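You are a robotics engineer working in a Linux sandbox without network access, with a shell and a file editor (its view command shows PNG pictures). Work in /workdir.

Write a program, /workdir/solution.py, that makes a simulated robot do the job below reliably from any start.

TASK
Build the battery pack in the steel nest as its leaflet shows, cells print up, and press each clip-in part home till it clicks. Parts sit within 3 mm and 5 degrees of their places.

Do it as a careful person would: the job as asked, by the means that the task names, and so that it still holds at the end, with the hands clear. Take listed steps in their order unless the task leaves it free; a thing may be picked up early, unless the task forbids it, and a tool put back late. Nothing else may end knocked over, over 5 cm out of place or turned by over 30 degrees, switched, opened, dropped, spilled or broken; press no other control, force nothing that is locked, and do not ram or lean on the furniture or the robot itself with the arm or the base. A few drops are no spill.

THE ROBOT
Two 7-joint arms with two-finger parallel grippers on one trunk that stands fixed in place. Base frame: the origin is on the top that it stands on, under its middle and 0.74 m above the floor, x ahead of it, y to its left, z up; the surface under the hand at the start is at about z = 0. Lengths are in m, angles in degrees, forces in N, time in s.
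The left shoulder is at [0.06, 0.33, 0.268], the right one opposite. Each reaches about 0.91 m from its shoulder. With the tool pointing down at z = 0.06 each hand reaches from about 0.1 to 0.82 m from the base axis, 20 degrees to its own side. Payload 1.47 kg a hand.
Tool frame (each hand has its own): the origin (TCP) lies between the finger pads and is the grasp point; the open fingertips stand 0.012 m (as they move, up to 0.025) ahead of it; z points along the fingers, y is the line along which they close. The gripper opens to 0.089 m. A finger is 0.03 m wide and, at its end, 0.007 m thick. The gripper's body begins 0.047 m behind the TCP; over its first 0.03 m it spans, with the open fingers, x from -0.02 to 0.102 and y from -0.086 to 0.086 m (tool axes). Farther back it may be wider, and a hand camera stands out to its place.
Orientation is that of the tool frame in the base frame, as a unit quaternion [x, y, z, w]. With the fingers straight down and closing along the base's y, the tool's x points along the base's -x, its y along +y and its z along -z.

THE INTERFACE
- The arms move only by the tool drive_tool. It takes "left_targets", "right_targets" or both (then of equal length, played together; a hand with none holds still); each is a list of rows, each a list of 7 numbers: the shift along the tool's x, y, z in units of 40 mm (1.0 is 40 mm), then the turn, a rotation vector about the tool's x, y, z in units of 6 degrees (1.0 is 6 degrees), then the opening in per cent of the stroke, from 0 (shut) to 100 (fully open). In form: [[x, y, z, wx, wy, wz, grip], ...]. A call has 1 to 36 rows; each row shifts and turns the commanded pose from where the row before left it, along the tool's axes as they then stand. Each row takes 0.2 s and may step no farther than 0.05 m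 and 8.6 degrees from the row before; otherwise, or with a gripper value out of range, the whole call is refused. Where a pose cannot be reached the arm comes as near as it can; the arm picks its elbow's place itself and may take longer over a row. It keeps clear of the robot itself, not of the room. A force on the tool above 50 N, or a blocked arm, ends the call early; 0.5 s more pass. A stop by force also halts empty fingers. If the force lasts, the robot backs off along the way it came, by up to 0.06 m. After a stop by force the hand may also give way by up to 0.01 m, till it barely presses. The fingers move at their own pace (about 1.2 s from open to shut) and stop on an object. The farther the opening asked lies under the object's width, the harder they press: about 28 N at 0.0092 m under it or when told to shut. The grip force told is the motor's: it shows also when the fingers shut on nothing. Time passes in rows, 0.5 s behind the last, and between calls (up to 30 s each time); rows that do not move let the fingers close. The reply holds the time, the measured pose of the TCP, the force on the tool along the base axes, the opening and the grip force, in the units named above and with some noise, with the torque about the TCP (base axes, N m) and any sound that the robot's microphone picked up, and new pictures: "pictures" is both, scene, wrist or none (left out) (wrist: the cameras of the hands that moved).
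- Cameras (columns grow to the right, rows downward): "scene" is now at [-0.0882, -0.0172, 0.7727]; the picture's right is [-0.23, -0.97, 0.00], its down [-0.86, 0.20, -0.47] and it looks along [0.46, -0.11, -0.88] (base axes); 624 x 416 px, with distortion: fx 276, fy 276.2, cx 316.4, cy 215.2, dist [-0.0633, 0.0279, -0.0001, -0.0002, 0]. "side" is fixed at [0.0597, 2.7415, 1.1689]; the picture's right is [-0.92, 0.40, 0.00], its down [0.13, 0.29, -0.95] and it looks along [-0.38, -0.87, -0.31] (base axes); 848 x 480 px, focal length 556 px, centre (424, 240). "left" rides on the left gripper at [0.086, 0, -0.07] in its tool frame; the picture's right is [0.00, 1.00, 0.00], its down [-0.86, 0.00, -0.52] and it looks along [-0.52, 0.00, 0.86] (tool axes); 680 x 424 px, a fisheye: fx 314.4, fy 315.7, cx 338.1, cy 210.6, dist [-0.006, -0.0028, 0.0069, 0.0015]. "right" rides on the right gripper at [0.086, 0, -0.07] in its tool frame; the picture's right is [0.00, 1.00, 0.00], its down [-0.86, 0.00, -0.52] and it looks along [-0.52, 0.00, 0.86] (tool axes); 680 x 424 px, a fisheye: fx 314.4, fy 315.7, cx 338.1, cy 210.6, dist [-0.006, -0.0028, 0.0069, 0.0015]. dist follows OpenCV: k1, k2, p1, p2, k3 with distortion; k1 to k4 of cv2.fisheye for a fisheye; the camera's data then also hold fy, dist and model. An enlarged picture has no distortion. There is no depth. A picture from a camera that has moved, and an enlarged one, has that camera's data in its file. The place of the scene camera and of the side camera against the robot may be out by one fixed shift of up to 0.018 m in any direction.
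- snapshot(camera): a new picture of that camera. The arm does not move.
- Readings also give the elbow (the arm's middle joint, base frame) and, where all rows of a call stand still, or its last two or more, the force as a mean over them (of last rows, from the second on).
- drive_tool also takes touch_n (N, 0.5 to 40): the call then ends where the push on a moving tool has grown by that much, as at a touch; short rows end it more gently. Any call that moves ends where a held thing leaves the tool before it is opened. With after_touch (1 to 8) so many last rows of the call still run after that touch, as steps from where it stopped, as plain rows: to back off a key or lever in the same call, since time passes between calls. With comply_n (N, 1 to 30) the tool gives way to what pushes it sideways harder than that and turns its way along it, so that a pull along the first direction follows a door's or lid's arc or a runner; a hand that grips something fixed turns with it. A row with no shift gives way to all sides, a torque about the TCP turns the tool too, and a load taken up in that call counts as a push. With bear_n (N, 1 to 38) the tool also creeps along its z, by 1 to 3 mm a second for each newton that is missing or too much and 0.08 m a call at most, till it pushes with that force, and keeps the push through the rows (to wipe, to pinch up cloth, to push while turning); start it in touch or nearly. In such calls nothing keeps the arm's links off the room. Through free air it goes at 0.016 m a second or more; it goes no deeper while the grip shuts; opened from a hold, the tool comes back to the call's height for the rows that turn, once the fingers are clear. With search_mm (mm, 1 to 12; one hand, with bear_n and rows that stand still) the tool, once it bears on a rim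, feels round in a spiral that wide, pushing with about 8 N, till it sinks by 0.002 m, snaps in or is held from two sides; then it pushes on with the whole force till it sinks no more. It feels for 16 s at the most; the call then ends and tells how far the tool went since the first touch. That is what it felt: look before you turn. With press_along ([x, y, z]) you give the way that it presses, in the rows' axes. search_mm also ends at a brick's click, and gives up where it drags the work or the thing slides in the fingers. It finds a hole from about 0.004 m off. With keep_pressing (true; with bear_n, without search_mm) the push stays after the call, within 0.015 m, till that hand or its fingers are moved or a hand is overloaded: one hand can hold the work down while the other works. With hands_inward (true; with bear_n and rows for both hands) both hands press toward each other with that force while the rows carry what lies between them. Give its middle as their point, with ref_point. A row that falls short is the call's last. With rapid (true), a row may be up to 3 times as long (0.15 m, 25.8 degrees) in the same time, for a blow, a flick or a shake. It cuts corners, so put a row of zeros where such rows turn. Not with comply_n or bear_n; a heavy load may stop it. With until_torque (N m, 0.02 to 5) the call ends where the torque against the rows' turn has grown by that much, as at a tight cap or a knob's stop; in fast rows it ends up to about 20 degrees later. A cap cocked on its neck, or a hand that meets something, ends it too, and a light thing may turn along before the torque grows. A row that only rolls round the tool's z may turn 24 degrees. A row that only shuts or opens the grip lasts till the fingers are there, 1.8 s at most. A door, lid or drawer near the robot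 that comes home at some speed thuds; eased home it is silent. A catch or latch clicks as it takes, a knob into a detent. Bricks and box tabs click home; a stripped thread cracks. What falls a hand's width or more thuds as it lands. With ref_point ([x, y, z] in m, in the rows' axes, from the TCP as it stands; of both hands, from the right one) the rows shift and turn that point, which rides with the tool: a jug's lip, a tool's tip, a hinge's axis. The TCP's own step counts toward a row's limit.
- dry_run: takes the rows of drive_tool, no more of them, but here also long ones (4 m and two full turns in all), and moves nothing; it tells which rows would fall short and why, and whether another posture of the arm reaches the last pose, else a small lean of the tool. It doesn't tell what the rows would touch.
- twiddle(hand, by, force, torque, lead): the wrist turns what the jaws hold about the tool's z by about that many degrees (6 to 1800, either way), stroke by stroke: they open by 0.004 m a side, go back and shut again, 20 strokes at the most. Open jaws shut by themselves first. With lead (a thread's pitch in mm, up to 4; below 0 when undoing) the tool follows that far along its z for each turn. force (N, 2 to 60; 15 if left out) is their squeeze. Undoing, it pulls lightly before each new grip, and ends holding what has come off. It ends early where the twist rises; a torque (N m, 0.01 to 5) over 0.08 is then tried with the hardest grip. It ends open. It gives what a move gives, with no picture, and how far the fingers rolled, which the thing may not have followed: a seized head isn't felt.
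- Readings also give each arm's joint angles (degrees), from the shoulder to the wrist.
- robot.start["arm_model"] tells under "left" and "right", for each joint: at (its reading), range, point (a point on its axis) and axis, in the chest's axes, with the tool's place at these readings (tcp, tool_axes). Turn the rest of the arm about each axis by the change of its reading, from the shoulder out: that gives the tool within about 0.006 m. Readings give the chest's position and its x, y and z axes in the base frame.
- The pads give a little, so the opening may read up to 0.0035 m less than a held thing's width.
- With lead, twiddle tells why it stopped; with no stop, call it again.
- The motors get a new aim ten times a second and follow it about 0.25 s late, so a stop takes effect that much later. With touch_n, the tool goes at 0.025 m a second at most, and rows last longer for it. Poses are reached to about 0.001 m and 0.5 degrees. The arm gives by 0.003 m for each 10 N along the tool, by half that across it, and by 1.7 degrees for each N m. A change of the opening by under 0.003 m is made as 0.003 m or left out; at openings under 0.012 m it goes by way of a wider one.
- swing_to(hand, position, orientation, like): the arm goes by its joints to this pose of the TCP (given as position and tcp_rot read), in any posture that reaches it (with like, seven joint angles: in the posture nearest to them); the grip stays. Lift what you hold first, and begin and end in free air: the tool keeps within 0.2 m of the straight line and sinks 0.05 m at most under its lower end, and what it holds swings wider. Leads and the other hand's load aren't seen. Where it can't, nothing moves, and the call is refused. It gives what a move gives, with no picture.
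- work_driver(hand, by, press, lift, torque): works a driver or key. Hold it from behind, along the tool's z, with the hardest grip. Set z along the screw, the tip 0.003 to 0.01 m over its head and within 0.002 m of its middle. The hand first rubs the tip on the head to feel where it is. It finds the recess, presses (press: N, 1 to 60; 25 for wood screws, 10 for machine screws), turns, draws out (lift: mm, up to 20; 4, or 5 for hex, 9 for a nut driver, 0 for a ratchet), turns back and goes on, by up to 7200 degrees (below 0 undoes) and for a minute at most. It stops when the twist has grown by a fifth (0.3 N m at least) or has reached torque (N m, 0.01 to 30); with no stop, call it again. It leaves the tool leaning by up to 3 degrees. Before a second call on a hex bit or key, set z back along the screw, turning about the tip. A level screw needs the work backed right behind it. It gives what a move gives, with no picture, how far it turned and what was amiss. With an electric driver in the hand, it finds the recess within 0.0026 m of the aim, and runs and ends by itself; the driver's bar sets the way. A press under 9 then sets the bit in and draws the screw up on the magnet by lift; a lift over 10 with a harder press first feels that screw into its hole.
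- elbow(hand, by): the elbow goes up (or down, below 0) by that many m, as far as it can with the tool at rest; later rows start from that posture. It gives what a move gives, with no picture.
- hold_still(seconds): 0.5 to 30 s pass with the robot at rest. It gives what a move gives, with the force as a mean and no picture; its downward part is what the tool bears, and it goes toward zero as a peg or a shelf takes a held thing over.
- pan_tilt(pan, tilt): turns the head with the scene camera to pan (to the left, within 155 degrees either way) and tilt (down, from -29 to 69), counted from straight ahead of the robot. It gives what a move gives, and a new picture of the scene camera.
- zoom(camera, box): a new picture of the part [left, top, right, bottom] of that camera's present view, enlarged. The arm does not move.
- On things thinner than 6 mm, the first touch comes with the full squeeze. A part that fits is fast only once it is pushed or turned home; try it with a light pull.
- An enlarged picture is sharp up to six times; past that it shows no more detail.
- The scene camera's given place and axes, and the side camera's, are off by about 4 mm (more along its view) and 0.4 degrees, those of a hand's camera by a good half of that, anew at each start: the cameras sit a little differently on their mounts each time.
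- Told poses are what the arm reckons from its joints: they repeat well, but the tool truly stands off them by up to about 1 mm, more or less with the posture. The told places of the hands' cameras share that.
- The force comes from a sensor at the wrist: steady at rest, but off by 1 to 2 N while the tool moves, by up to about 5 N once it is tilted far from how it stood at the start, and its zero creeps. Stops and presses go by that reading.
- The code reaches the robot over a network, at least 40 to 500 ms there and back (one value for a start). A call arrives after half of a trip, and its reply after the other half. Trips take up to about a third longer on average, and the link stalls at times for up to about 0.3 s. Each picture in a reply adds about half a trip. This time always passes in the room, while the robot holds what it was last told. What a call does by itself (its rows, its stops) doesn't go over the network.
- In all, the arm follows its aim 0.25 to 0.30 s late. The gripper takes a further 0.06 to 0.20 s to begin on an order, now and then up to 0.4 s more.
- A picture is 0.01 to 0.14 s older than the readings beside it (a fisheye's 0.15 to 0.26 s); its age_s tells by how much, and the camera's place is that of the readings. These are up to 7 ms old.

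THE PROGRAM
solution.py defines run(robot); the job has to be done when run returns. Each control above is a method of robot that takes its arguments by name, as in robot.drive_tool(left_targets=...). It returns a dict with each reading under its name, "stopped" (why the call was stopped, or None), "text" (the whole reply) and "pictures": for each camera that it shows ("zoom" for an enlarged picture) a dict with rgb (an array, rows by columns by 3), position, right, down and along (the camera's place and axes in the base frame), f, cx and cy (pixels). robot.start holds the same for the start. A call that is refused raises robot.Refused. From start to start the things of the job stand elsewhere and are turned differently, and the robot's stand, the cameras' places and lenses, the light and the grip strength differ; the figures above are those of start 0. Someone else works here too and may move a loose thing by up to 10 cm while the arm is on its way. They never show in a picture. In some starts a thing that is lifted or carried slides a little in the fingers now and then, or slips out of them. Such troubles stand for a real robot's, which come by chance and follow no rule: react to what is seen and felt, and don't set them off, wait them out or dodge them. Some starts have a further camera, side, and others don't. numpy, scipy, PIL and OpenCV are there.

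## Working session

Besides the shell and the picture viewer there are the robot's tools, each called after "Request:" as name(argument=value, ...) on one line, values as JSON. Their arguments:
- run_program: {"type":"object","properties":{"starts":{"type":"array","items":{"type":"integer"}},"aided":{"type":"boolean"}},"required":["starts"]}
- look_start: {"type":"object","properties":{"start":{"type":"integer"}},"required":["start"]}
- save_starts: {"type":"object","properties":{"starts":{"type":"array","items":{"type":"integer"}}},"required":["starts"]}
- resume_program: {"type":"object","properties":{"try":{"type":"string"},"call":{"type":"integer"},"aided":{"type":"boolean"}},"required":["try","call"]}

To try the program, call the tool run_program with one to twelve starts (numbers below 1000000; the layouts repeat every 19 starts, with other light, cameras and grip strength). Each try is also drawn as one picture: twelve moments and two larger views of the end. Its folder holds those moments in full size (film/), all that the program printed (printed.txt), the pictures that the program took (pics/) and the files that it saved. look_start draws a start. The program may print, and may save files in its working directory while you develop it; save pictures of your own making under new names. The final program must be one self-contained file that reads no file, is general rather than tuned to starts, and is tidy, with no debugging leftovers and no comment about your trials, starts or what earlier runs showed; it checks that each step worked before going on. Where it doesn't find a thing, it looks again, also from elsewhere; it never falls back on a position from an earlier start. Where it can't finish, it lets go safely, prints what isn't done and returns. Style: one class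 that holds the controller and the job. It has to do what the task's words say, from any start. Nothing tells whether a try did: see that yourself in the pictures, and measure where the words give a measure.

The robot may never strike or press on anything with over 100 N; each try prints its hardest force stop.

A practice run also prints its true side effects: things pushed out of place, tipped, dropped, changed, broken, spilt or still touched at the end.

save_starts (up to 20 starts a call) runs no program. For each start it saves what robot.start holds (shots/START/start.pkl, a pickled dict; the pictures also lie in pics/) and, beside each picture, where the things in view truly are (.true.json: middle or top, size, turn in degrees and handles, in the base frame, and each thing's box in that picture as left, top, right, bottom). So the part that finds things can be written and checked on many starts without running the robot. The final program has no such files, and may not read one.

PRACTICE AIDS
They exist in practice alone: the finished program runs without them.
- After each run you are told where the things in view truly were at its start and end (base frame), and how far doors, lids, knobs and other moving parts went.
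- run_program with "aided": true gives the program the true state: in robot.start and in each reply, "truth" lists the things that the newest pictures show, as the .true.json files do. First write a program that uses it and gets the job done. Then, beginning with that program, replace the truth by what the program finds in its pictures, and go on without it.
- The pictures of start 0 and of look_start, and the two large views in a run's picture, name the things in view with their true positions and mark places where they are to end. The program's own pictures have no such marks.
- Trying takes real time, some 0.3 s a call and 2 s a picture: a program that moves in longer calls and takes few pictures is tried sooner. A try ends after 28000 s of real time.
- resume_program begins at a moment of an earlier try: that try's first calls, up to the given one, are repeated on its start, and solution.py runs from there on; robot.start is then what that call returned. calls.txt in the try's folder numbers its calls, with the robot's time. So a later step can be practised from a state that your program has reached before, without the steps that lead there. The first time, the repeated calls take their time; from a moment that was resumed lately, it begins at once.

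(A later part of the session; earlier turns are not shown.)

```bash
cd /workdir/dev; cat src/70* src/90*; cat harness.py
```

```text
    # ------------------------------------------------------------------------------- planning

    def pack(self):
        """The pose of the chassis in the nest."""
        return self.nest @ CHASSIS_IN_NEST

    def landmark(self):
        """The shape by which the next part's seat is found: the pack so far, in its own frame."""
        built = [solid for part in self.parts if part.home for solid in placed(DRAWINGS[part.kind], part.seat)]
        return shape_of(built or placed(DRAWINGS["nest"], inv(CHASSIS_IN_NEST)))

    def seats(self, part):
        """The goals that put the part into the pack."""
        landmark = self.landmark()
        return [Record(poses=seat[None], costs=0, landmark=landmark, origin=self.pack(), short=2.5 if part.kind == "fuse" else 0)
                for seat in twins(SHAPES[part.kind], self.pack() @ part.seat, SYMMETRIES.get(part.kind, ())) if seat[2, 2] > 0]

    def stands(self, part, hand, lying):
        """The goal that sets the part down on a free spot of the kit board, lying like this but turned any way round."""
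        shape = SHAPES[part.kind]
        spots = carry(self.nest, lattice(spaced(-250, 250, 12), spaced(-60, 190, 12), [0]))
        room = sum(self.relief(margin + shape.size / 2, without=part)(spots) < spots[:, 2] + 1 for margin in (5, 15, 25, 40))
        footprint = spots[:, None] + shape.size / 2 * lattice([-1, 1], [-1, 1], [0])
        on_board = self.relief(0, without=part)(footprint).min(1) > spots[:, 2] - 1
        dislike = 0.6 * (4 - room) + ((norm(spots - self.column(hand), axis=1) - 380) / 170) ** 2 + 30 * ((room == 0) | ~on_board)
        chosen = []
        for k in np.argsort(dislike):
            if len(chosen) < 3 and all(norm(spots[k] - spots[other]) > 60 for other in chosen):
                chosen.append(k)
        turns = np.array([pose(turn=yaw * Z) @ pose(turn=lying[:3, :3]) @ pose(-shape.middle) for yaw in range(0, 360, 30)])
        corners = carry(turns[0], shape.corners)
        poses = np.concatenate([shifted(turns, spots[k] - corners[:, 2].min() * Z) for k in chosen])
        wobble = np.ptp(corners[:, 2]) / np.min(np.abs(lying[2, :3]) * 1000 + shape.high - shape.low) / 3
        return Record(poses=poses, costs=np.repeat(dislike[chosen], len(turns)) + wobble + EXTRA_MOVE, landmark=None, short=0)

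    def stages(self, part, hand, turns_left):
        """The goals that set the part down so many quarter turns from upright. The fuse can stand only in its holder."""
        if part.kind == "fuse" and turns_left == 0:
            origin = self.nest @ FUSE_IN_HOLDER
            return [Record(poses=seat[None], costs=EXTRA_MOVE, landmark=FUSE_HOLDER, origin=origin, short=2.5)
                    for seat in twins(SHAPES["fuse"], origin, [Z])]
        return [self.stands(part, hand, lying) for lying in RESTING[part.kind][::40]
                if np.abs(lying[2, :3]).max() > 0.99 and turns_to_go(lying) == turns_left]

    def tightness(self, part, tools, widths, margin=1):
        """How tight the fingers' ends are at each of the tool poses; infinite where they don't fit."""
        near, far = self.relief(margin, without=part), self.relief(3.5, without=part)
        lean = angle_between(tools[:, :3, 2], -Z)
        cost = np.full(len(tools), np.inf)
        for width, use in batches(np.where(lean < 76 - 4 * margin, widths, np.inf)):
            points = carry(tools[use], sweep_points(width, width + 2 * SIDE_ROOM))
            room, wide = ((points[..., 2] - under(points)).min(1) for under in (near, far))
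            cost[use] = np.where(room < LEAST_ROOM, np.inf, 0.5 * (wide < 0) + 0.15 * np.exp(-room / 1.5) + (lean[use] / 62) ** 2 + (lean[use] / 66) ** 6)
        return cost

    def awkwardness(self, part, hand, tools, widths):
        """The arm's posture at each of the tool poses, and how awkward it is for the arm and the hand's body."""
        cost, joints = np.full(len(tools), np.inf), np.zeros((len(tools), 7))
        grounds = self.relief(4, without=part), self.relief(14, without=part), self.relief(5, without=part, outskirts=True)
        for width, use in batches(widths):
            points = carry(tools[use], np.vstack([HAND_BODY_POINTS, wire_points(finger_solids(width + 2 * SIDE_ROOM)[6:], 8)]))
            near, far, outside = ((points[..., 2] - under(points)).min(1) for under in grounds)
            leeway = self.leeway(hand, carry(tools[use], hand_points(width + 2 * SIDE_ROOM)))
            cost[use] = np.where((near < 3) | (leeway < 3), np.inf, np.exp(-near / 8) + 0.7 * (far < 0) + 3 * (outside < 0) + 5 * np.exp(-leeway / 14))
        use = np.flatnonzero(np.isfinite(cost))
        if len(use):
            joints[use], strain = self.postures(hand, tools[use])
            cost[use] += 0.6 * strain
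        return joints, cost

    def reaches(self, part, hand, poses, tools, widths):
        """The postures and their awkwardness for each of the grips on the part at each of the poses."""
        joints, cost = self.awkwardness(part, hand, (poses @ tools[:, None]).reshape(-1, 4, 4), np.repeat(widths, len(poses)))
        return joints.reshape(len(tools), len(poses), 7), cost.reshape(len(tools), len(poses))

    def crowding(self, hand, tools):
        """A rough cost for how near to the robot itself the hand comes at each of the tool poses, rolled the better way."""
        outline = np.concatenate([body.corners for body in HAND_BODY])
        leeway = np.max([self.leeway(hand, carry(tools @ roll, outline)) for roll in ROLLS], axis=0)
        return 5 * np.exp(-np.maximum(leeway, -10) / 14)

    def plans(self, part, grips, lyings, hand, goals):
        """The grips with which the hand can bring the part to one of the goals, with the cost from each of the poses."""
        taking = grips.costs + self.tightness(part, lyings[0] @ grips.tools, grips.widths)
        taking += (angle_between(lyings[0, 2, :3], grips.tools[:, :3, 1]) / 30 - 3) ** 2
        usable, found = np.flatnonzero(np.isfinite(taking)), []
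        crowding = self.crowding(hand, lyings[0] @ grips.tools[usable])
        for goal in goals:
            placing = shifted(goal.poses[np.argmin(goal.costs)], goal.short * Z) @ grips.tools[usable]
            cost = taking[usable] + self.tightness(part, placing, grips.widths[usable])
            order = np.argsort(cost + crowding)[:np.isfinite(cost).sum()]
            order = order[np.sort(np.unique(grips.families[usable[order]], return_index=True)[1])]
            count, enough = 24 if goal.landmark else 10, len(found) + 4
            for first in range(0, min(len(order), 4 * count), count):
                if len(found) < enough:
                    chosen = order[first:first + count]
                    found += self.tried_grips(part, hand, lyings, goal, grips, usable[chosen], cost[chosen])
        return found

    def tried_grips(self, part, hand, lyings, goal, grips, chosen, cost):
        """The plans that the arm can carry out with the chosen grips, each rolled either way."""
        tools = np.concatenate([grips.tools[chosen] @ roll for roll in ROLLS])
        widths, cost = np.tile(grips.widths[chosen], 2), np.tile(cost, 2)
        joints, before = self.reaches(part, hand, lyings, tools, widths)
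        use, found = np.flatnonzero(np.isfinite(before).any(1)), []
        for k, ends, after in zip(use, *self.reaches(part, hand, goal.poses, tools[use], widths[use])):
            costs = cost[k] + before[k] + np.min(after + goal.costs + np.abs(ends - joints[k][:, None]).max(2) / 250, axis=1)
            if np.isfinite(costs).any():
                found.append(Record(hand=hand, grasp=lyings[0] @ tools[k], grip=tools[k], width=widths[k], joints=joints[k, 0],
                                    rough=grips.rough, goal=goal, costs=costs))
        return found

    def can_take(self, plan):
        """Whether the arm can get to the plan's grasp. The robot is asked if that lies close to its own body."""
        opening = plan.width + 2 * SIDE_ROOM
        if plan.hand != self.working or self.leeway(plan.hand, carry(plan.grasp, hand_points(opening))) > 35:
            return True
        self.set_opening(plan.hand, opening)
        return all("no clear posture" not in self.rehearse(plan.hand, [shifted(plan.grasp, rise * Z)]) for rise in (0, 60))

    def best_plan(self, part):
        """The best way to bring the part nearer to its seat: straight there, or turned toward upright, or first into the open."""
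        shape, grips = SHAPES[part.kind], grips_on(part.kind)
        goals = {hand: self.seats(part) + self.stages(part, hand, turns_to_go(part.pose) - 1) for hand in HANDS}
        found = []

        def cost(plan):
            return plan.costs[0] + sum(5 * np.exp(-norm(turn_between(plan.grasp, other)) / 25 - norm((plan.grasp - other)[:3, 3]) / 150)
                                       for other in part.failed)

        def keep_best(plans):
            ranked = sorted((plan for plan in plans if np.isfinite(cost(plan))), key=cost)
            found.extend(itertools.islice(filter(self.can_take, ranked), 1))
        for hand in HANDS:
            if all(cost(plan) > 8 for plan in found):
                keep_best(self.plans(part, grips, part.pose[None], hand, goals[hand]))
        for hand in HANDS:
            if all(cost(plan) > 11 and (not plan.rough or cost(plan) > 22) for plan in found):
                clearing = self.stands(part, hand, part.pose)
                flat = np.array([levelled(shape, lying) for lying in clearing.poses])
                onward = [plan.costs for other in HANDS for plan in self.plans(part, grips, flat, other, goals[other])]
                clearing.costs = clearing.costs + np.min([np.full(len(flat), 25.0), *onward], axis=0)
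                clearing.short = 8
                keep_best(self.plans(part, pinches_on(shape, part.pose), part.pose[None], hand, [clearing]))
        return min(found, key=cost, default=None)

    # -------------------------------------------------------------------------------- the job

    def off_seat(self, part):
        """How far each of the part's corners is from its place."""
        shape, seat = SHAPES[part.kind], self.pack() @ part.seat
        offs = [carry(twin, shape.corners) - carry(seat, shape.corners) for twin in twins(shape, part.pose, SYMMETRIES.get(part.kind, ()))]
        return min(offs, key=norm)

    def in_seat(self, part, allowance=0):
        """Whether the part lies in its seat; a clip-in part may still have to be pressed."""
        if part.pose is None:
            return False
        off = self.off_seat(part)
        sideways = norm(off[:, :2], axis=1)
        if part.kind in SETTING_FORCE:
            sideways *= 1 - 0.03 * SHAPES[part.kind].corners[:, 2]
        return sideways.max() < 2.8 + allowance and off[:, 2].max() < SLACK[part.kind] + 1.2 + allowance

    def inspect(self, part):
        """Measures the part in the pack against the nest, from two sides. It has no pose afterwards if it isn't there."""
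        shape, seat, views = SHAPES[part.kind], self.pack() @ part.seat, []
        pack = [body for other in self.parts if other.home or other is part
                for body in placed(DRAWINGS[other.kind], self.pack() @ other.seat)]
        part.pose, part.last_seen = None, carry(seat, shape.middle[None])[0]
        for attempt in range(4):
            views += filter(None, [self.look_at(part.last_seen, max(70, shape.size / 2 + 25), 230, 35, views)])
            if attempt == 0 or not views:
                continue
            aligned = self.fit(SHAPES["nest"], self.nest, views[-2:], pack, 4, FIXED, MOUNT_PLAY).views
            match = max((self.fit(shape, shifted(seat, rise * Z), aligned, self.scenery(), 2.5, (1.5, 1.5, 2, 3, 3, 3), FIXED)
                         for rise in (0, 2, 4, 7)), key=lambda match: match.evidence)
            if match.edges > 0.6 and match.colour > 0.45:
                part.pose = match.pose
            if part.pose is not None or match.edges < 0.35:
                return

    def secure(self, part, clicks):
        """Presses the part if it stands in its socket and hasn't clicked since the given count. True if it is home then."""
        if part.clips and self.clicks == clicks and self.in_seat(part):
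            self.press(part)
            self.inspect(part)
        if part.clips:
            part.home = self.clicks > clicks or self.in_seat(part) and self.off_seat(part)[:, 2].mean() < 0.6
        else:
            part.home = self.in_seat(part)
        if part.home:
            part.pose = self.pack() @ part.seat
        return part.home

    def neighbours(self, part):
        """The loose parts that are thought to lie near this one."""
        return [other for other in self.parts if other is not part and not other.home and other.pose is not None
                and norm(self.middle_of(other) - self.middle_of(part)) < 60 + (SHAPES[other.kind].size + SHAPES[part.kind].size) / 2]

    def install(self, part):
        """Brings the part into its seat, by way of other places if need be, and makes sure that it is home."""
        blocked = 0
        for _ in range(16):
            if blocked > 2 or not self.locate(part) or self.secure(part, self.clicks):
                break
            if part.pose is None:
                continue
            plan, clicks = self.best_plan(part), self.clicks
            if plan is None:
                blocked += 1
                for other in self.neighbours(part):
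                    self.locate(other)
                continue
            self.move(part, plan)
            if self.in_seat(part, allowance=2):
                self.inspect(part)
                if self.secure(part, clicks):
                    break
        return part.home

    def build(self):
        if not self.find_kit():
            return
        for part in self.parts:
            if part.kind == "tab bridge":
                part.mistaken.append((self.nest @ BLOCK_IN_HOLDER)[:3, 3])
        for part in self.survey(self.parts):
            self.locate(part)
        for part in self.parts:
            if not self.install(part):
                return

    def run(self):
        """Does the job and leaves the hands empty and clear, however far it got."""
        try:
            self.build()
        except self.robot.Refused as refusal:
            print("The robot refused a move:", refusal)
        if self.load:
            self.put_away()
        if self.working:
            self.park(self.working)
        left = [part.kind for part in self.parts if not part.home]
        print("Not done: " + ", ".join(left) if left else "The pack is built.")


def run(robot):
    PackBuilder(robot).run()


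# ======================= development harness =======================
import time as _time, pickle as _pickle, traceback as _tb, sys as _sys
np.set_printoptions(suppress=True, linewidth=220, precision=1)
_LOG = open("log.txt", "w")
_S = Record(depth=0, calls=0, truth={}, t0=_time.time(), fits=[], n=0, b=None, gap=0)
def _log(*a):
    print("  " * _S.depth, *a, sep="", file=_LOG, flush=True)
class _Robot:
    def __init__(self, robot):
        self._r, self.start, self.Refused = robot, robot.start, robot.Refused
    def __getattr__(self, name):
        def call(**kw):
            _S.calls += 1
            try: r = getattr(self._r, name)(**kw)
            except self.Refused as e:
                _log(f"#{_S.calls} {name} REFUSED {e}"); raise
            for t in (r.get("truth") or {}).get("things", []) if isinstance(r.get("truth"), dict) else (r.get("truth") or []):
                _S.truth.setdefault(t["name"], []).append((_S.calls, t))
            if name in ("drive_tool", "swing_to"):
                h = _S.b.working or "right"
                opts = {k: v for k, v in kw.items() if "targets" not in k and name == "drive_tool"}
                extra = [l for l in r["text"].split("\n") if any(w in l.lower() for w in ("sound", "click", "thud", "crack", "heard"))]
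                up = [_sys._getframe(k).f_code.co_name for k in (2, 3)]
                if opts and (r["stopped"] or opts.get("touch_n") != 3) or r["stopped"] or up == ["set_opening", "pick"] and r[h+'_opening'] * 1000 < _S.gap - 1 or up[0] == "bear_down" or extra:
                    _log(f"#{_S.calls} {name[:5]} {opts} p{1000*np.array(r[h+'_position'])} F{np.array(r[h+'_wrist_force'])} gap{1000*r[h+'_opening']:.1f} g{r[h+'_grasp_force']:.0f} {'TOUCH' if 'changed by as much' in (r['stopped'] or '') else (r['stopped'] or '')[:170]} {extra or ''}")
                _S.gap = 1000 * r[h + '_opening']
            if name == "dry_run" and "fall short" in r["text"]:
                _log(f"#{_S.calls} dry: {r['text'].partition('(')[2][:70]!r}")
            return r
        return call
def _pose(T):
    b = _S.b
    if T is None: return "None"
    R = inv(b.nest) @ T if b.nest is not None else T
    return f"{R[:3,3]}r{Rotation.from_matrix(R[:3,:3]).as_rotvec(degrees=True)}"
def _short(x):
    if isinstance(x, Record):
        if hasattr(x, "kind"): return x.kind
        if hasattr(x, "edges") and hasattr(x, "pose"): return f"e{x.edges:.2f} c{x.colour:.2f} ev{x.evidence:.2f} st{x.strain:.0f} {_pose(x.pose)}" + (f" mk{x.marked:.1f}" if hasattr(x, "marked") else "")
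        if hasattr(x, "grasp"): return f"{x.hand} {'rough' if x.rough else 'stand' if not x.goal.landmark else 'holder' if x.goal.landmark is FUSE_HOLDER else 'SEAT'} cost{x.costs[0]:.1f} w{x.width:.1f} lean{angle_between(x.grasp[:3,2],-Z):.0f}/{angle_between((x.goal.poses[0]@x.grip)[:3,2],-Z):.0f} tip{carry(x.grip,np.array([[0,0,finger_reach(x.width)]]))[0]}"
        return "."
    if isinstance(x, np.ndarray) and x.shape == (4, 4): return f"{x[:3,3]}r{Rotation.from_matrix(x[:3,:3]).as_rotvec(degrees=True)}"
    if isinstance(x, (float, np.floating)): return f"{x:.2f}"
    if isinstance(x, (list, tuple)): return "[" + ",".join(_short(y) for y in x[:10]) + "]"
    if isinstance(x, np.ndarray): return "."
    return str(x)
def _wrap(name, enter=True, args=1):
    f = getattr(PackBuilder, name)
    def g(self, *a, **k):
        head = f"{name}({','.join(_short(x) for x in a[:args])})"
        if enter and name not in ("sight", "measure_load", "insert"): _log(f"{head} @{_S.calls} t{_time.time()-_S.t0:.0f}")
        _S.depth += enter
        try: r = f(self, *a, **k)
        finally: _S.depth -= enter
        if name in ("locate", "examine", "spot"): tail = " " + _pose(a[0].pose)
        elif name == "measure_load": tail = " " + _short(self.load.pose)
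        elif name == "inspect": tail = " " + (_short(inv(self.pack() @ a[0].seat) @ a[0].pose) + " off" + f"{norm(self.off_seat(a[0])[:, :2], axis=1).max():.1f},{self.off_seat(a[0])[:, 2].max():.1f}" if a[0].pose is not None else "LOST")
        else: tail = ""
        if name in ("sight", "measure_load", "pick", "bring", "insert") and r is not None and r is not False and name != "measure_load": return r
        if (name != "travel" or not r) and not (name == "feel" and not r) and name not in ("press", "put_away"): _log(f"{'<' + name if enter else head} -> {_short(r)}{tail}")
        return r
    setattr(PackBuilder, name, g)
for _n in ("find_kit", "survey", "locate", "pick", "bring", "insert", "press", "inspect", "install", "sight", "measure_load", "put_away"): _wrap(_n)
for _n in ("spot", "best_plan", "feel", "travel", "park"): _wrap(_n, False)
_fit, _identify, _install = PackBuilder.fit, PackBuilder.identify, PackBuilder.install
def _overlay(b, shape, match, others, tag):
    ims = []
    for v in match.views[:3]:
        tr = b.trace(shape, match.pose, v, b.in_sight(shape, match.pose, v, b.screens(v, others), shape.edges.points), shape.size / 300)
        im = np.ascontiguousarray((255 * (v.rgb / 255.) ** 0.8).astype(np.uint8))
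        sc = 400 / im.shape[0]; im = cv2.resize(im, None, fx=sc, fy=sc, interpolation=cv2.INTER_AREA)
        if tr:
            for q, s in zip((tr.at + .5) * sc - .5, np.max(tr.strengths * np.exp(-0.5 * (tr.offsets / 1.3) ** 2), 1)):
                cv2.circle(im, (int(q[0] * 16), int(q[1] * 16)), 12, (0, 255, 255) if s > 0.25 else (255, 0, 255), -1, cv2.LINE_AA, 4)
        ims.append(im[:400])
    _S.n += 1
    if ims: cv2.imwrite(f"o{_S.n:03d}_{tag}.jpg", np.hstack(ims)[..., ::-1])
    return f"o{_S.n:03d}"
def _fit2(self, shape, start, views, others, *a, **k):
    m = _fit(self, shape, start, views, others, *a, **k)
    caller = _sys._getframe(1).f_code.co_name
    if caller == "<listcomp>": caller = _sys._getframe(2).f_code.co_name
    up = _sys._getframe(2).f_code.co_name
    if caller == "<genexpr>" and self.load is None:
        _S.fits.append(m)
        if len(_S.fits) == 4:
            best = max(_S.fits, key=lambda m: m.evidence); _S.fits = []
            _log(f"fit inspect {_overlay(self, shape, best, others, 'inspect')} {_short(best)}")
    elif caller == "inspect":
        if m.edges < 0.7: _log(f"fit nest {_overlay(self, shape, m, others, 'nest')} {_short(m)}")
    elif caller not in ("tried", "<genexpr>") or caller == "<genexpr>" and np.allclose(start, views[0].tool @ self.load.pose) and a[1].max() < 5:
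        _log(f"fit {caller} {_overlay(self, shape, m, others, caller.strip('<>'))} {_short(m)} d{(m.pose-start)[:3,3]}")
    return m
def _identify2(self, part, views, *a):
    m = _identify(self, part, views, *a)
    if len(views) > 1: _log(f"identify {_overlay(self, SHAPES[part.kind], m, self.scenery(without=part), 'id')} {_short(m)}")
    return m
def _install2(self, part):
    state = {k: v for k, v in vars(self).items() if k not in ("robot", "reading")}
    _pickle.dump((state, _S.calls), open(f"state{[p is part for p in self.parts].index(True)}.pkl", "wb"))
    return _install(self, part)
_drive = PackBuilder.drive
def _drive2(self, hand, ways, *a, **k):
    before = self.aim[hand]
    r = _drive(self, hand, ways, *a, **k)
    if _VERBOSE and self.load:
        _log(f"DRV#{_S.calls} from{before[:3,3]} to{ways[-1][:3,3]} err{(self.tool(hand)-ways[-1])[:3,3]} rot{turn_between(ways[-1],self.tool(hand))} n{self.agreed[hand]} F{self.force(hand)}")
    return r
PackBuilder.drive = _drive2
_photo = PackBuilder.photo
def _photo2(self, *a):
    v = _photo(self, *a)
    if _KEEP: _pickle.dump((_S.calls, v), open(f"v{_S.calls:04d}.pkl", "wb"))
    return v
_measure = PackBuilder.measure_load
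def _measure2(self):
    before, n = self.load.pose, _S.calls
    r = _measure(self)
    if _KEEP and _S.calls > n:
        l = self.load
        _pickle.dump(Record(c=_S.calls, kind=l.part.kind, prior=before, P=l.pose, width=l.width, gap=self.gap(l.hand), hand=l.hand, ok=r), open(f"m{_S.calls:04d}.pkl", "wb"))
    return r
PackBuilder.measure_load = _measure2
PackBuilder.fit, PackBuilder.identify, PackBuilder.install, PackBuilder.photo = _fit2, _identify2, _install2, _photo2
def run(robot):
    wrapped = _Robot(robot)
    if _RESUME: wrapped.start = _pickle.load(open(_RESUME.rsplit("/", 1)[0] + "/start.pkl", "rb"))
    _pickle.dump(dict(wrapped.start), open("start.pkl", "wb"))
    b = _S.b = PackBuilder(wrapped)
    try:
        if _RESUME:
            state, _S.calls = _pickle.load(open(_RESUME, "rb"))
            vars(b).update(state); b.reading = robot.start
            for p, q in zip(b.parts, PackBuilder(wrapped).parts): vars(p).update({k: v for k, v in vars(q).items() if k not in vars(p) or k == "seat"})
            for p in b.parts:
                if p.home: p.pose = b.pack() @ p.seat
            first = _S.calls
            for part in b.parts:
                if not part.home and not b.install(part): print("Not done", part.kind); break
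                if _ONE and part.home and _S.calls > first: break
            b.park(b.working)
        else:
            b.run()
    except Exception:
        _log(_tb.format_exc()); print(_tb.format_exc()[-700:])
    _pickle.dump(_S.truth, open("truth.pkl", "wb"))
    print(f"calls {_S.calls} real {_time.time()-_S.t0:.0f}s home {sum(p.home for p in b.parts)}")
```

```bash
cd /workdir/dev; cat src/50* src/55* src/60*
```

```text
    # ------------------------------------------------------------------------ taking pictures

    def photo(self, hand, target, radius):
        """An enlarged picture of what lies within the radius of the target, from where the hand is."""
        self.call("hold_still", seconds=0.5)
        lens = self.robot.start["pictures"][hand]
        seen = carry(inv(self.tool(hand) @ self.mount[hand]), target[None])[0]
        height, width = lens["rgb"].shape[:2]
        half = lens["f"] * max(np.arctan(radius / norm(seen)), np.radians(9))
        middle = [lens["cx"], lens["cy"]] + lens["f"] * np.radians(angle_between(seen, Z)) * unit(seen[:2])
        middle = np.clip(middle, 20, [width - 20, height - 20])
        box = np.clip([middle - half, middle + half], 0, [width, height])
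        picture = self.robot.zoom(camera=hand, box=box.ravel().tolist())["pictures"]["zoom"]
        tool = self.tool(hand)
        return Record(hand=hand, rgb=picture["rgb"], f=picture["f"], centre=np.array([picture["cx"], picture["cy"]]) - 0.5,
                      camera=tool @ self.mount[hand], tool=tool, screens=finger_solids(self.gap(hand)) + HAND_BODY[:1], cache={})

    def calibrate(self, hand):
        """Works out from a picture of the open fingers how the camera really sits on the hand, unless that is known."""
        if hand in self.calibrated:
            return
        self.set_opening(hand, FULL_OPENING)
        view = self.photo(hand, self.tool(hand)[:3, 3], 70)
        view.screens = view.screens[len(OPEN_FINGERS.solids):]
        match = self.fit(OPEN_FINGERS, view.tool, [view], [], 5, FIXED, MOUNT_PLAY)
        if match.edges > 0.68:
            self.mount[hand] = inv(view.tool) @ match.views[0].camera
            self.calibrated.add(hand)

    def balance(self, view):
        """Takes the kit board's colour in the picture as this camera's white."""
        board = SHAPES["kit board"]
        points = board.faces.points[board.faces.normals[:, 2] > 0]
        points = points[self.in_sight(board, self.nest, view, self.screens(view, placed(DRAWINGS["nest"], self.nest)), points)]
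        if len(points) > 25:
            self.whites[view.hand].append(np.median(tones_at(view, pixels(view, carry(inv(view.camera) @ self.nest, points))[None], 1.5)[0], axis=0))

    def white(self, hand):
        return np.median(self.whites[hand] or [USUAL_WHITE], axis=0)

    def vantages(self, hand, target, radius, distance, slant, unlike, facing):
        """The most suitable tool poses from which the hand can look at the target, with their postures and costs."""
        raised = np.clip(np.degrees(np.arctan(radius / distance)) - 7, 0, 17)
        sights = [(0, 0)] + list(itertools.product(range(0, 360, 30), (18, 34, 50)))
        cameras = np.array([pose(target, bearing * Z) @ pose(turn=off * Y) @ pose(distance * Z, roll * Z) @ POINTING_DOWN @ pose(turn=-raised * X)
                            for bearing, off in sights for roll in range(0, 360, 45)])
        tools, sights = cameras @ inv(self.mount[hand]), cameras[:, :3, 3] - target
        points = carry(tools, hand_points(FULL_OPENING))
        room, leeway = (points[..., 2] - self.relief(15)(points)).min(1), self.leeway(hand, points)
        outside = (points[..., 2] - self.relief(10, outskirts=True)(points)).min(1) < 0
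        sight_lines = target + np.linspace(0.2, 0.9, 20)[:, None] * sights[:, None]
        blind = (sight_lines[..., 2] < self.relief(5, columns=True)(sight_lines)).any(1)
        lean = angle_between(tools[:, :3, 2], -Z)
        dislike = ((angle_between(sights, Z) - slant) / 16) ** 2 + 6 * blind + 6 * outside + (lean / 70) ** 2 + 8 * np.exp(-leeway / 25)
        dislike += sum(6 * np.maximum(0, 1 - angle_between(sights, view.camera[:3, 3] - target) / 60) for view in unlike)
        if facing is not None:
            dislike += 12 * np.maximum(0, 0.6 - unit(sights) @ facing)
        usable = np.flatnonzero((room > 30) & (leeway > 25) & (lean < 70))
        joints, cost = self.postures(hand, tools[usable])
        cost += dislike[usable] + np.abs(joints - self.joints(hand)).max(1) / 120 + 6 * self.hands().index(hand)
        return [Record(hand=hand, tool=tools[usable[k]], joints=joints[k], cost=cost[k]) for k in np.argsort(cost)[:8] if np.isfinite(cost[k])]

    def look_at(self, target, radius, distance, slant=0, unlike=(), facing=None):
        """Takes a picture of the target from the place that suits best. None if neither arm finds such a place.

        It is best seen at this slant, from other sides than in the unlike pictures and, with
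        facing, from that side.
        """
        places = [place for hand in HANDS for place in self.vantages(hand, target, radius, distance, slant, unlike, facing)]
        for place in sorted(places, key=lambda place: place.cost):
            if self.take_over(place.hand):
                self.set_opening(place.hand, FULL_OPENING)
                if self.travel(place.hand, place.tool, place.joints):
                    self.calibrate(place.hand)
                    view = self.photo(place.hand, target, radius)
                    if self.nest is not None and distance > 250:
                        self.balance(view)
                    return view
        return None
    # --------------------------------------------------------- matching drawings to pictures

    def screens(self, view, others):
        """The planes of all that can hide something in this picture: the hand and the other solids."""
        return planes_of(placed(view.screens, view.tool) + others)

    def in_sight(self, shape, where, view, screens, points):
        """Which of these points of a shape at this pose the picture shows."""
        eye, world = view.camera[:3, 3], carry(where, points)
        shown = in_picture(view, pixels(view, carry(inv(view.camera), world)))
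        shown[shown] = ~hidden(shape.planes, points[shown], carry(inv(where), eye[None])[0])
        shown[shown] = ~hidden(screens, world[shown] + 1.5 * unit(eye - world[shown]), eye)
        return shown

    def trace(self, shape, where, view, shown, step):
        """Compares the shape's edges with a picture, in steps of about the given length.

        Gives the steps in colour that lie across each edge point, how the point moves with the
        shape's and with the camera's pose, and what weight it deserves.
        """
        into_camera = inv(view.camera) @ where
        points, facing, silhouette = outline_seen(shape.edges, inv(into_camera)[:3, 3])
        use = np.flatnonzero(facing & shown)
        if len(use) < 8:
            return None
        seen = carry(into_camera, points[use])
        at = pixels(view, seen)
        along = pixels(view, seen + 0.1 * shape.edges.along[use] @ into_camera[:3, :3].T) - at
        normals = unit(along[:, ::-1] * [1, -1])
        pixel_step = max(0.7, step * view.f / np.median(seen[:, 2]))
        offsets, strengths = edges_across(view, at, normals, pixel_step)
        slope = np.c_[normals, -np.sum(normals * seen[:, :2], axis=1) / seen[:, 2]] * view.f / seen[:, 2:] / pixel_step
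        own = slope @ into_camera[:3, :3]
        return Record(offsets=offsets, strengths=strengths, at=at,
                      by_pose=np.c_[own, np.radians(np.cross(points[use] - shape.middle, own))],
                      by_camera=-np.c_[slope, np.radians(np.cross(seen, slope))],
                      weight=np.where(silhouette[use], 1, 0.6) * np.clip(norm(along, axis=1) * seen[:, 2] / view.f / 0.1, 0, 1))

    def fit(self, shape, start, views, others, reach, slack=FREE, play=CAMERA_PLAY):
        """Finds the pose near the start at which the shape's edges lie on those in the pictures, and judges it.

        reach is how far the edges may be off; slack is how far the pose may be, and play how far
        each camera's (three shifts, three turns).
        """
        where, centre, views = start, pose(shape.middle), [Record(**vars(view)) for view in views]
        screens = [self.screens(view, others) for view in views]
        firmness = np.r_[slack, np.tile(play, len(views))] ** -2.0
        moved = np.zeros(len(firmness))
        finest = max(0.1, shape.size / 900)
        steps = np.geomspace(max(reach / 3, finest), finest, int(np.log2(max(reach / 3 / finest, 1))) + 2)
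        for step in np.r_[steps[0], steps]:
            traces = [(self.trace(shape, where, view, self.in_sight(shape, where, view, planes, shape.edges.points), step), own)
                      for view, planes, own in zip(views, screens, np.eye(len(views)))]
            traces = [(t, own) for t, own in traces if t]
            if not traces:
                break
            slopes = np.vstack([np.c_[t.by_pose, np.kron(own, t.by_camera)] for t, own in traces])
            offsets, strengths, weight = (np.concatenate([getattr(t, key) for t, _ in traces]) for key in ("offsets", "strengths", "weight"))
            change = np.zeros(len(firmness))
            for width in np.geomspace(3, 1, 7):
                share = strengths * np.exp(-0.5 * ((offsets - (slopes @ change)[:, None]) / width) ** 2)
                total = share.sum(1)
                trust = 0.15 * weight * total / (total + 0.2) / width ** 2
                aimed = np.sum(share * offsets, axis=1) / (total + 1e-9)
                change = np.linalg.solve(slopes.T @ (trust[:, None] * slopes) + np.diag(firmness),
                                         slopes.T @ (trust * aimed) - firmness * moved)
            moved += change
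            where = where @ centre @ pose(change[:3], change[3:6]) @ inv(centre)
            for view, nudge in zip(views, change[6:].reshape(-1, 6)):
                view.camera = view.camera @ pose(nudge[:3], nudge[3:])
        match = self.judge(shape, where, views, screens)
        match.strain = firmness @ moved ** 2
        return match

    def judge(self, shape, where, views, screens):
        """How well the pictures bear out the shape at this pose."""
        support, weight = [np.zeros(0)], [np.zeros(0)]
        agreement, area, colours = [np.zeros(0)], [np.zeros(0)], [np.zeros(0, str)]
        faces = shape.faces
        for view, planes in zip(views, screens):
            trace = self.trace(shape, where, view, self.in_sight(shape, where, view, planes, shape.edges.points), shape.size / 300)
            if trace:
                support.append(np.max(trace.strengths * np.exp(-0.5 * (trace.offsets / 1.3) ** 2), axis=1))
                weight.append(trace.weight)
            into_camera = inv(view.camera) @ where
            facing = np.sum(unit(inv(into_camera)[:3, 3] - faces.points) * faces.normals, axis=1)
            use = np.flatnonzero((facing > 0.2) & self.in_sight(shape, where, view, planes, faces.points))
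            if len(use):
                tones = tones_at(view, pixels(view, carry(into_camera, faces.points[use]))[None], 1.5)[0]
                tones /= self.white(view.hand)
                agreement.append(sum(likeness(tones, c) * (faces.colours[use] == c) for c in set(faces.colours[use])))
                area.append(faces.areas[use] * facing[use])
                colours.append(faces.colours[use])
        support, weight, agreement, area, colours = map(np.concatenate, (support, weight, agreement, area, colours))
        by_colour = {c: (area[colours == c].sum(), np.average(agreement[colours == c], weights=area[colours == c])) for c in set(colours)}
        return Record(pose=where, views=views, edges=support @ weight / (weight.sum() + 1), colour=agreement @ area / (area.sum() + 1),
                      evidence=(support - 0.3) @ weight / (120 * len(views)), by_colour=by_colour)

    def flattened(self, view, centre, half, cell):
        """The picture as it falls on the level plane through the centre, and which cells of that it covers."""
        steps = cell * np.arange(-half, half + 1)
        seen = carry(inv(view.camera), centre + np.dstack([*np.meshgrid(steps, steps), np.zeros((len(steps),) * 2)]))
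        at = pixels(view, seen)
        return tones_at(view, at, 0.45 * cell * view.f / max(seen[half, half, 2], 50)), in_picture(view, at) & (seen[..., 2] > 1)

    def search(self, shape, views, centre, span, turns, ground, cell):
        """Tries the shape in all the turns, resting on the ground, within the span of the centre.

        Gives the best score and pose for each turn and level of the ground, the best first.
        """
        reach, rim = int(np.ceil(span / cell)), int((0.75 * shape.size + 15) / cell)
        around = ground(centre + (span + shape.size / 3) * lattice(*[np.linspace(-1, 1, 21)] * 2, [0]))
        levels, counts = np.unique(4 * np.round(around / 4), return_counts=True)
        floors = [levels[k] for k in np.argsort(-counts) if counts[k] > 4 and levels[k] < 70][:3] or [0]
        rests = np.array([-carry(turns, shape.corners)[..., 2].min(1) + floor for floor in floors]).ravel()
        tries = shifted(np.tile(turns, (len(floors), 1, 1)), centre * [1, 1, 0] + rests[:, None] * Z)
        middle = np.array([*centre[:2], np.median(rests)])
        sketch = sketch_of(shape)
        taken = ground(middle[:2] + np.dstack(np.meshgrid(*[cell * np.arange(-reach, reach + 1)] * 2)))
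        scores = np.repeat([np.float32(-0.15) * (taken > floor + 3) for floor in floors], len(turns), axis=0)
        for view in views:
            image, covered = self.flattened(view, middle, reach + rim, cell)
            maps = edge_maps(image) + [likeness(image / self.white(view.hand), colour) for colour in sketch.colours]
            windows = sliding_window_view(np.where(covered, maps, 0.15).astype(np.float32), scores.shape[1:], (1, 2))
            for first in range(0, len(tries), 400):
                layers, cast, weights = cast_sketch(sketch, tries[first:first + 400], view.camera[:3, 3], middle[2])
                at = np.clip(np.round((cast - middle[:2]) / cell).astype(int) + rim, 0, 2 * rim)
                for k, weight in enumerate(np.float32(weights / len(views))):
                    use = np.flatnonzero(weight)
                    shown = windows[layers[k, use], at[k, use, 1], at[k, use, 0]]
                    scores[first + k] += (weight[use] @ shown.reshape(len(use), scores[0].size)).reshape(scores[0].shape)
        row, column = np.unravel_index(scores.reshape(len(tries), -1).argmax(1), scores.shape[1:])
        best = scores.max((1, 2))
        return np.sort(best)[::-1], shifted(tries, cell * np.c_[column - reach, row - reach, 0 * row])[np.argsort(-best)]

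    # ------------------------------------------------------------------------- finding things

    def identify(self, part, views, centre, span, tries, guesses=()):
        """The pose within the span of the centre, or near one of the guesses, that explains the pictures best, as a judged match."""
        shape, others = SHAPES[part.kind], self.scenery(without=part)
        ground, under = self.relief(0, without=part), planes_of(others)
        starts = []
        for start in self.search(shape, views, centre, span, RESTING[part.kind], ground, shape.size / 22)[1]:
            if all(apart(shape, start, other) > 0.2 * shape.size for other in starts):
                starts.append(start)
            if len(starts) == tries:
                break

        def tried(start):
            match = self.fit(shape, start, views, others, max(3, shape.size / 12), (4, 4, 4, 15, 15, 15))
            body = carry(match.pose, np.vstack([shape.corners, shape.edges.points]))
            sunk = np.mean(inside(under, body + 2 * Z) | (body[:, 2] < -2.5))
            afloat = np.min(body[:, 2] - ground(body)) - 3
            area, agreement = match.by_colour.get(MARKS.get(part.kind), (0, 0))
            match.marked = min(area / 20, 1) * (2 * agreement - 1)
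            match.merit = match.evidence + 0.5 * match.colour + 0.25 * match.marked - 2 * sunk - 0.03 * max(0, afloat)
            return match
        best = max(map(tried, [*starts, *guesses]), key=lambda match: match.merit)
        return max([best, *map(tried, twins(shape, best.pose, (X, Y, Z))[1:])], key=lambda match: match.merit)

    def leads(self, part, views, places):
        """The likeliest spots for the part round each place that shows its colour, with the picture; the best first."""
        shape, found = SHAPES[part.kind], []
        ground, turns = self.relief(0, without=part, columns=True), RESTING[part.kind]
        turns = turns[np.abs(turns[:, 2, :3]).max(1) > 0.99]
        off_centre = []
        for view in views:
            at = pixels(view, carry(inv(view.camera), places))
            clear = in_picture(view, at) & ~hidden(self.screens(view, []), places, view.camera[:3, 3])
            off_centre.append(np.where(clear, np.abs(at / view.rgb.shape[1::-1] - 0.5).max(1), np.inf))
        for place, offs in zip(places, np.transpose(off_centre)):
            for k in np.argsort(offs)[:1 if offs.min() < 0.3 else 2]:
                if np.isfinite(offs[k]):
                    image, covered = self.flattened(views[k], place, 20, 2.0)
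                    if np.sum(likeness(image / self.white(views[k].hand), shape.solids[0].colour) * covered) > shape.size / 2:
                        scores, poses = self.search(shape, [views[k]], place, 38, turns, ground, max(1.5, shape.size / 30))
                        middles = carry(poses, shape.middle[None])[:, 0]
                        scores = scores - 0.15 * (ground(middles) > self.nest[2, 3] + 10)
                        first = np.argmax(scores)
                        second = np.argmax(np.where(norm((middles - middles[first])[:, :2], axis=1) > 0.7 * shape.size, scores, -1))
                        found += [(scores[n], middles[n], views[k]) for n in {first, second}]
        return [lead[1:] for lead in sorted(found, key=lambda lead: -lead[0])]

    def ruled_out(self, part, place):
        """Whether the place has been mistaken for the part's, or its twin lies there."""
        twins_at = [self.middle_of(other) for other in self.parts
                    if other is not part and other.kind == part.kind and other.pose is not None and not other.home]
        return any(norm((place - other)[:2]) < 0.4 * SHAPES[part.kind].size for other in part.mistaken + twins_at)

    def spot(self, part, views, places):
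        """Looks for the part round the places, in pictures from above, and notes its rough pose. False if that is in doubt."""
        shape, matches, tried = SHAPES[part.kind], [], []
        for place, view in self.leads(part, views, places):
            repeats = sum(norm(place - other) < 0.4 * shape.size for other in tried)
            if len(tried) < 9 and repeats < 2 and not self.ruled_out(part, place):
                tried.append(place)
                match = self.identify(part, [view], place, 4 + shape.size / 6, 4)
                if match.merit > 0.3 and not self.ruled_out(part, carry(match.pose, shape.middle[None])[0]):
                    matches.append(match)
        matches.sort(key=lambda match: -match.merit)
        part.pose = matches[0].pose if matches else None
        rivals = [match.merit for match in matches if apart(shape, match.pose, part.pose) > 1.5 * shape.size]
        return bool(matches) and matches[0].merit > max([0.6, *rivals]) + 0.25

    def middle_of(self, part):
        return carry(part.pose, SHAPES[part.kind].middle[None])[0]

    def find_kit(self):
        """Finds the kit board from high up, and then measures the nest on it from close by."""
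        for place in np.array([[300.0, y, 0] for y in (-200, -480, 100, -340, -50, 400)]):
            self.nest, views = None, []
            view = self.look_at(place, 330, 560)
            if view is None:
                continue
            start = self.search(SHAPES["kit"], [view], place, 240, RESTING["kit"], self.relief(0), 6)[1][0]
            match = self.fit(SHAPES["kit"], start, [view], [], 12, LEVEL)
            if match.evidence > 0.6:
                self.nest = shifted(match.pose, (8 - match.pose[2, 3]) * Z)
                for _ in range(3):
                    views += filter(None, [self.look_at(self.nest[:3, 3] + 15 * Z, 105, 260, 25, views)])
                match = self.fit(SHAPES["nest"], self.nest, views, [], 6, LEVEL)
                if match.edges > 0.6:
                    self.nest = pose(match.pose[:3, 3], turn_between(np.eye(4), match.pose)[2] * Z)
                    return True
        return False

    def survey(self, parts, slant=0):
        """Looks for the parts all over the kit board and round it. Gives those whose place is still in doubt."""
        tiles = carry(self.nest, np.array([[x, y, 0.0] for x, y in ((-240, -120), (-240, 140), (0, 140), (240, 140), (240, -120), (0, -120))]))
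        views = list(filter(None, (self.look_at(tile, 175 + 2 * slant, 420, slant) for tile in tiles)))
        wider = 74 if slant else 0
        places = carry(self.nest, lattice(spaced(-330 - wider, 330 + wider, 74), spaced(-270 - wider, 215, 74), [5]))
        plainest_first = sorted(parts, key=lambda part: ("black", "white").index(colour) + 1 if (colour := DRAWINGS[part.kind][0].colour) in ("black", "white") else 0)
        return [part for part in plainest_first if not self.spot(part, views, places)]

    def examine(self, part):
        """Measures the part from close by, from several sides. False if it isn't where it was thought to be."""
        shape, views, facing = SHAPES[part.kind], [], None
        centre = self.middle_of(part)
        for attempt in range(5):
            views += filter(None, [self.look_at(centre, shape.size / 2 + 20, max(185, 1.45 * shape.size), 32, views, facing)])
            if attempt == 0 or not views:
                continue
            match = self.identify(part, views[-3:], centre, 10 + shape.size / 8, 8, [part.pose])
            if match.edges < 0.66 or match.colour < 0.45:
                if attempt > 1 and (match.edges < 0.5 or match.colour < 0.3):
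                    return False
                continue
            part.pose = self.settled(part, match.pose)
            centre, facing = self.middle_of(part), part.pose[:3, 2]
            if part.kind not in MARKS or match.marked > 0.4 or facing[2] < -0.5 or attempt == 4:
                return True
        return False

    def settled(self, part, where):
        """The measured pose, laid flat if it nearly is and set down on what is under it if it nearly rests there."""
        shape = SHAPES[part.kind]
        where = max(twins(shape, where, SYMMETRIES.get(part.kind, ())), key=lambda twin: twin[2, 2])
        if apart(shape, where, levelled(shape, where)) < 1.2:
            where = levelled(shape, where)
        body = carry(where, np.vstack([shape.corners, shape.edges.points]))
        gap = np.min(body[:, 2] - self.relief(0, without=part)(body))
        return shifted(where, -gap * Z) if abs(gap) < 2.5 else where

    def locate(self, part):
        """Finds and measures the part: where it was, else round there, else anywhere."""
        for effort in range(6):
            if part.pose is not None:
                if self.examine(part):
                    return True
                part.last_seen, part.pose = self.middle_of(part), None
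                part.mistaken = part.mistaken + [part.last_seen] if effort in (1, 2) else []
            if effort == 0 and part.last_seen is not None:
                view = self.look_at(part.last_seen, 175, 420)
                self.spot(part, [view] if view else [], part.last_seen * [1, 1, 0] + lattice(*[spaced(-148, 148, 74)] * 2, [13]))
            if part.pose is None and effort < 5:
                self.survey([part], (0, 0, 25, 0, 35)[effort])
        return False
```

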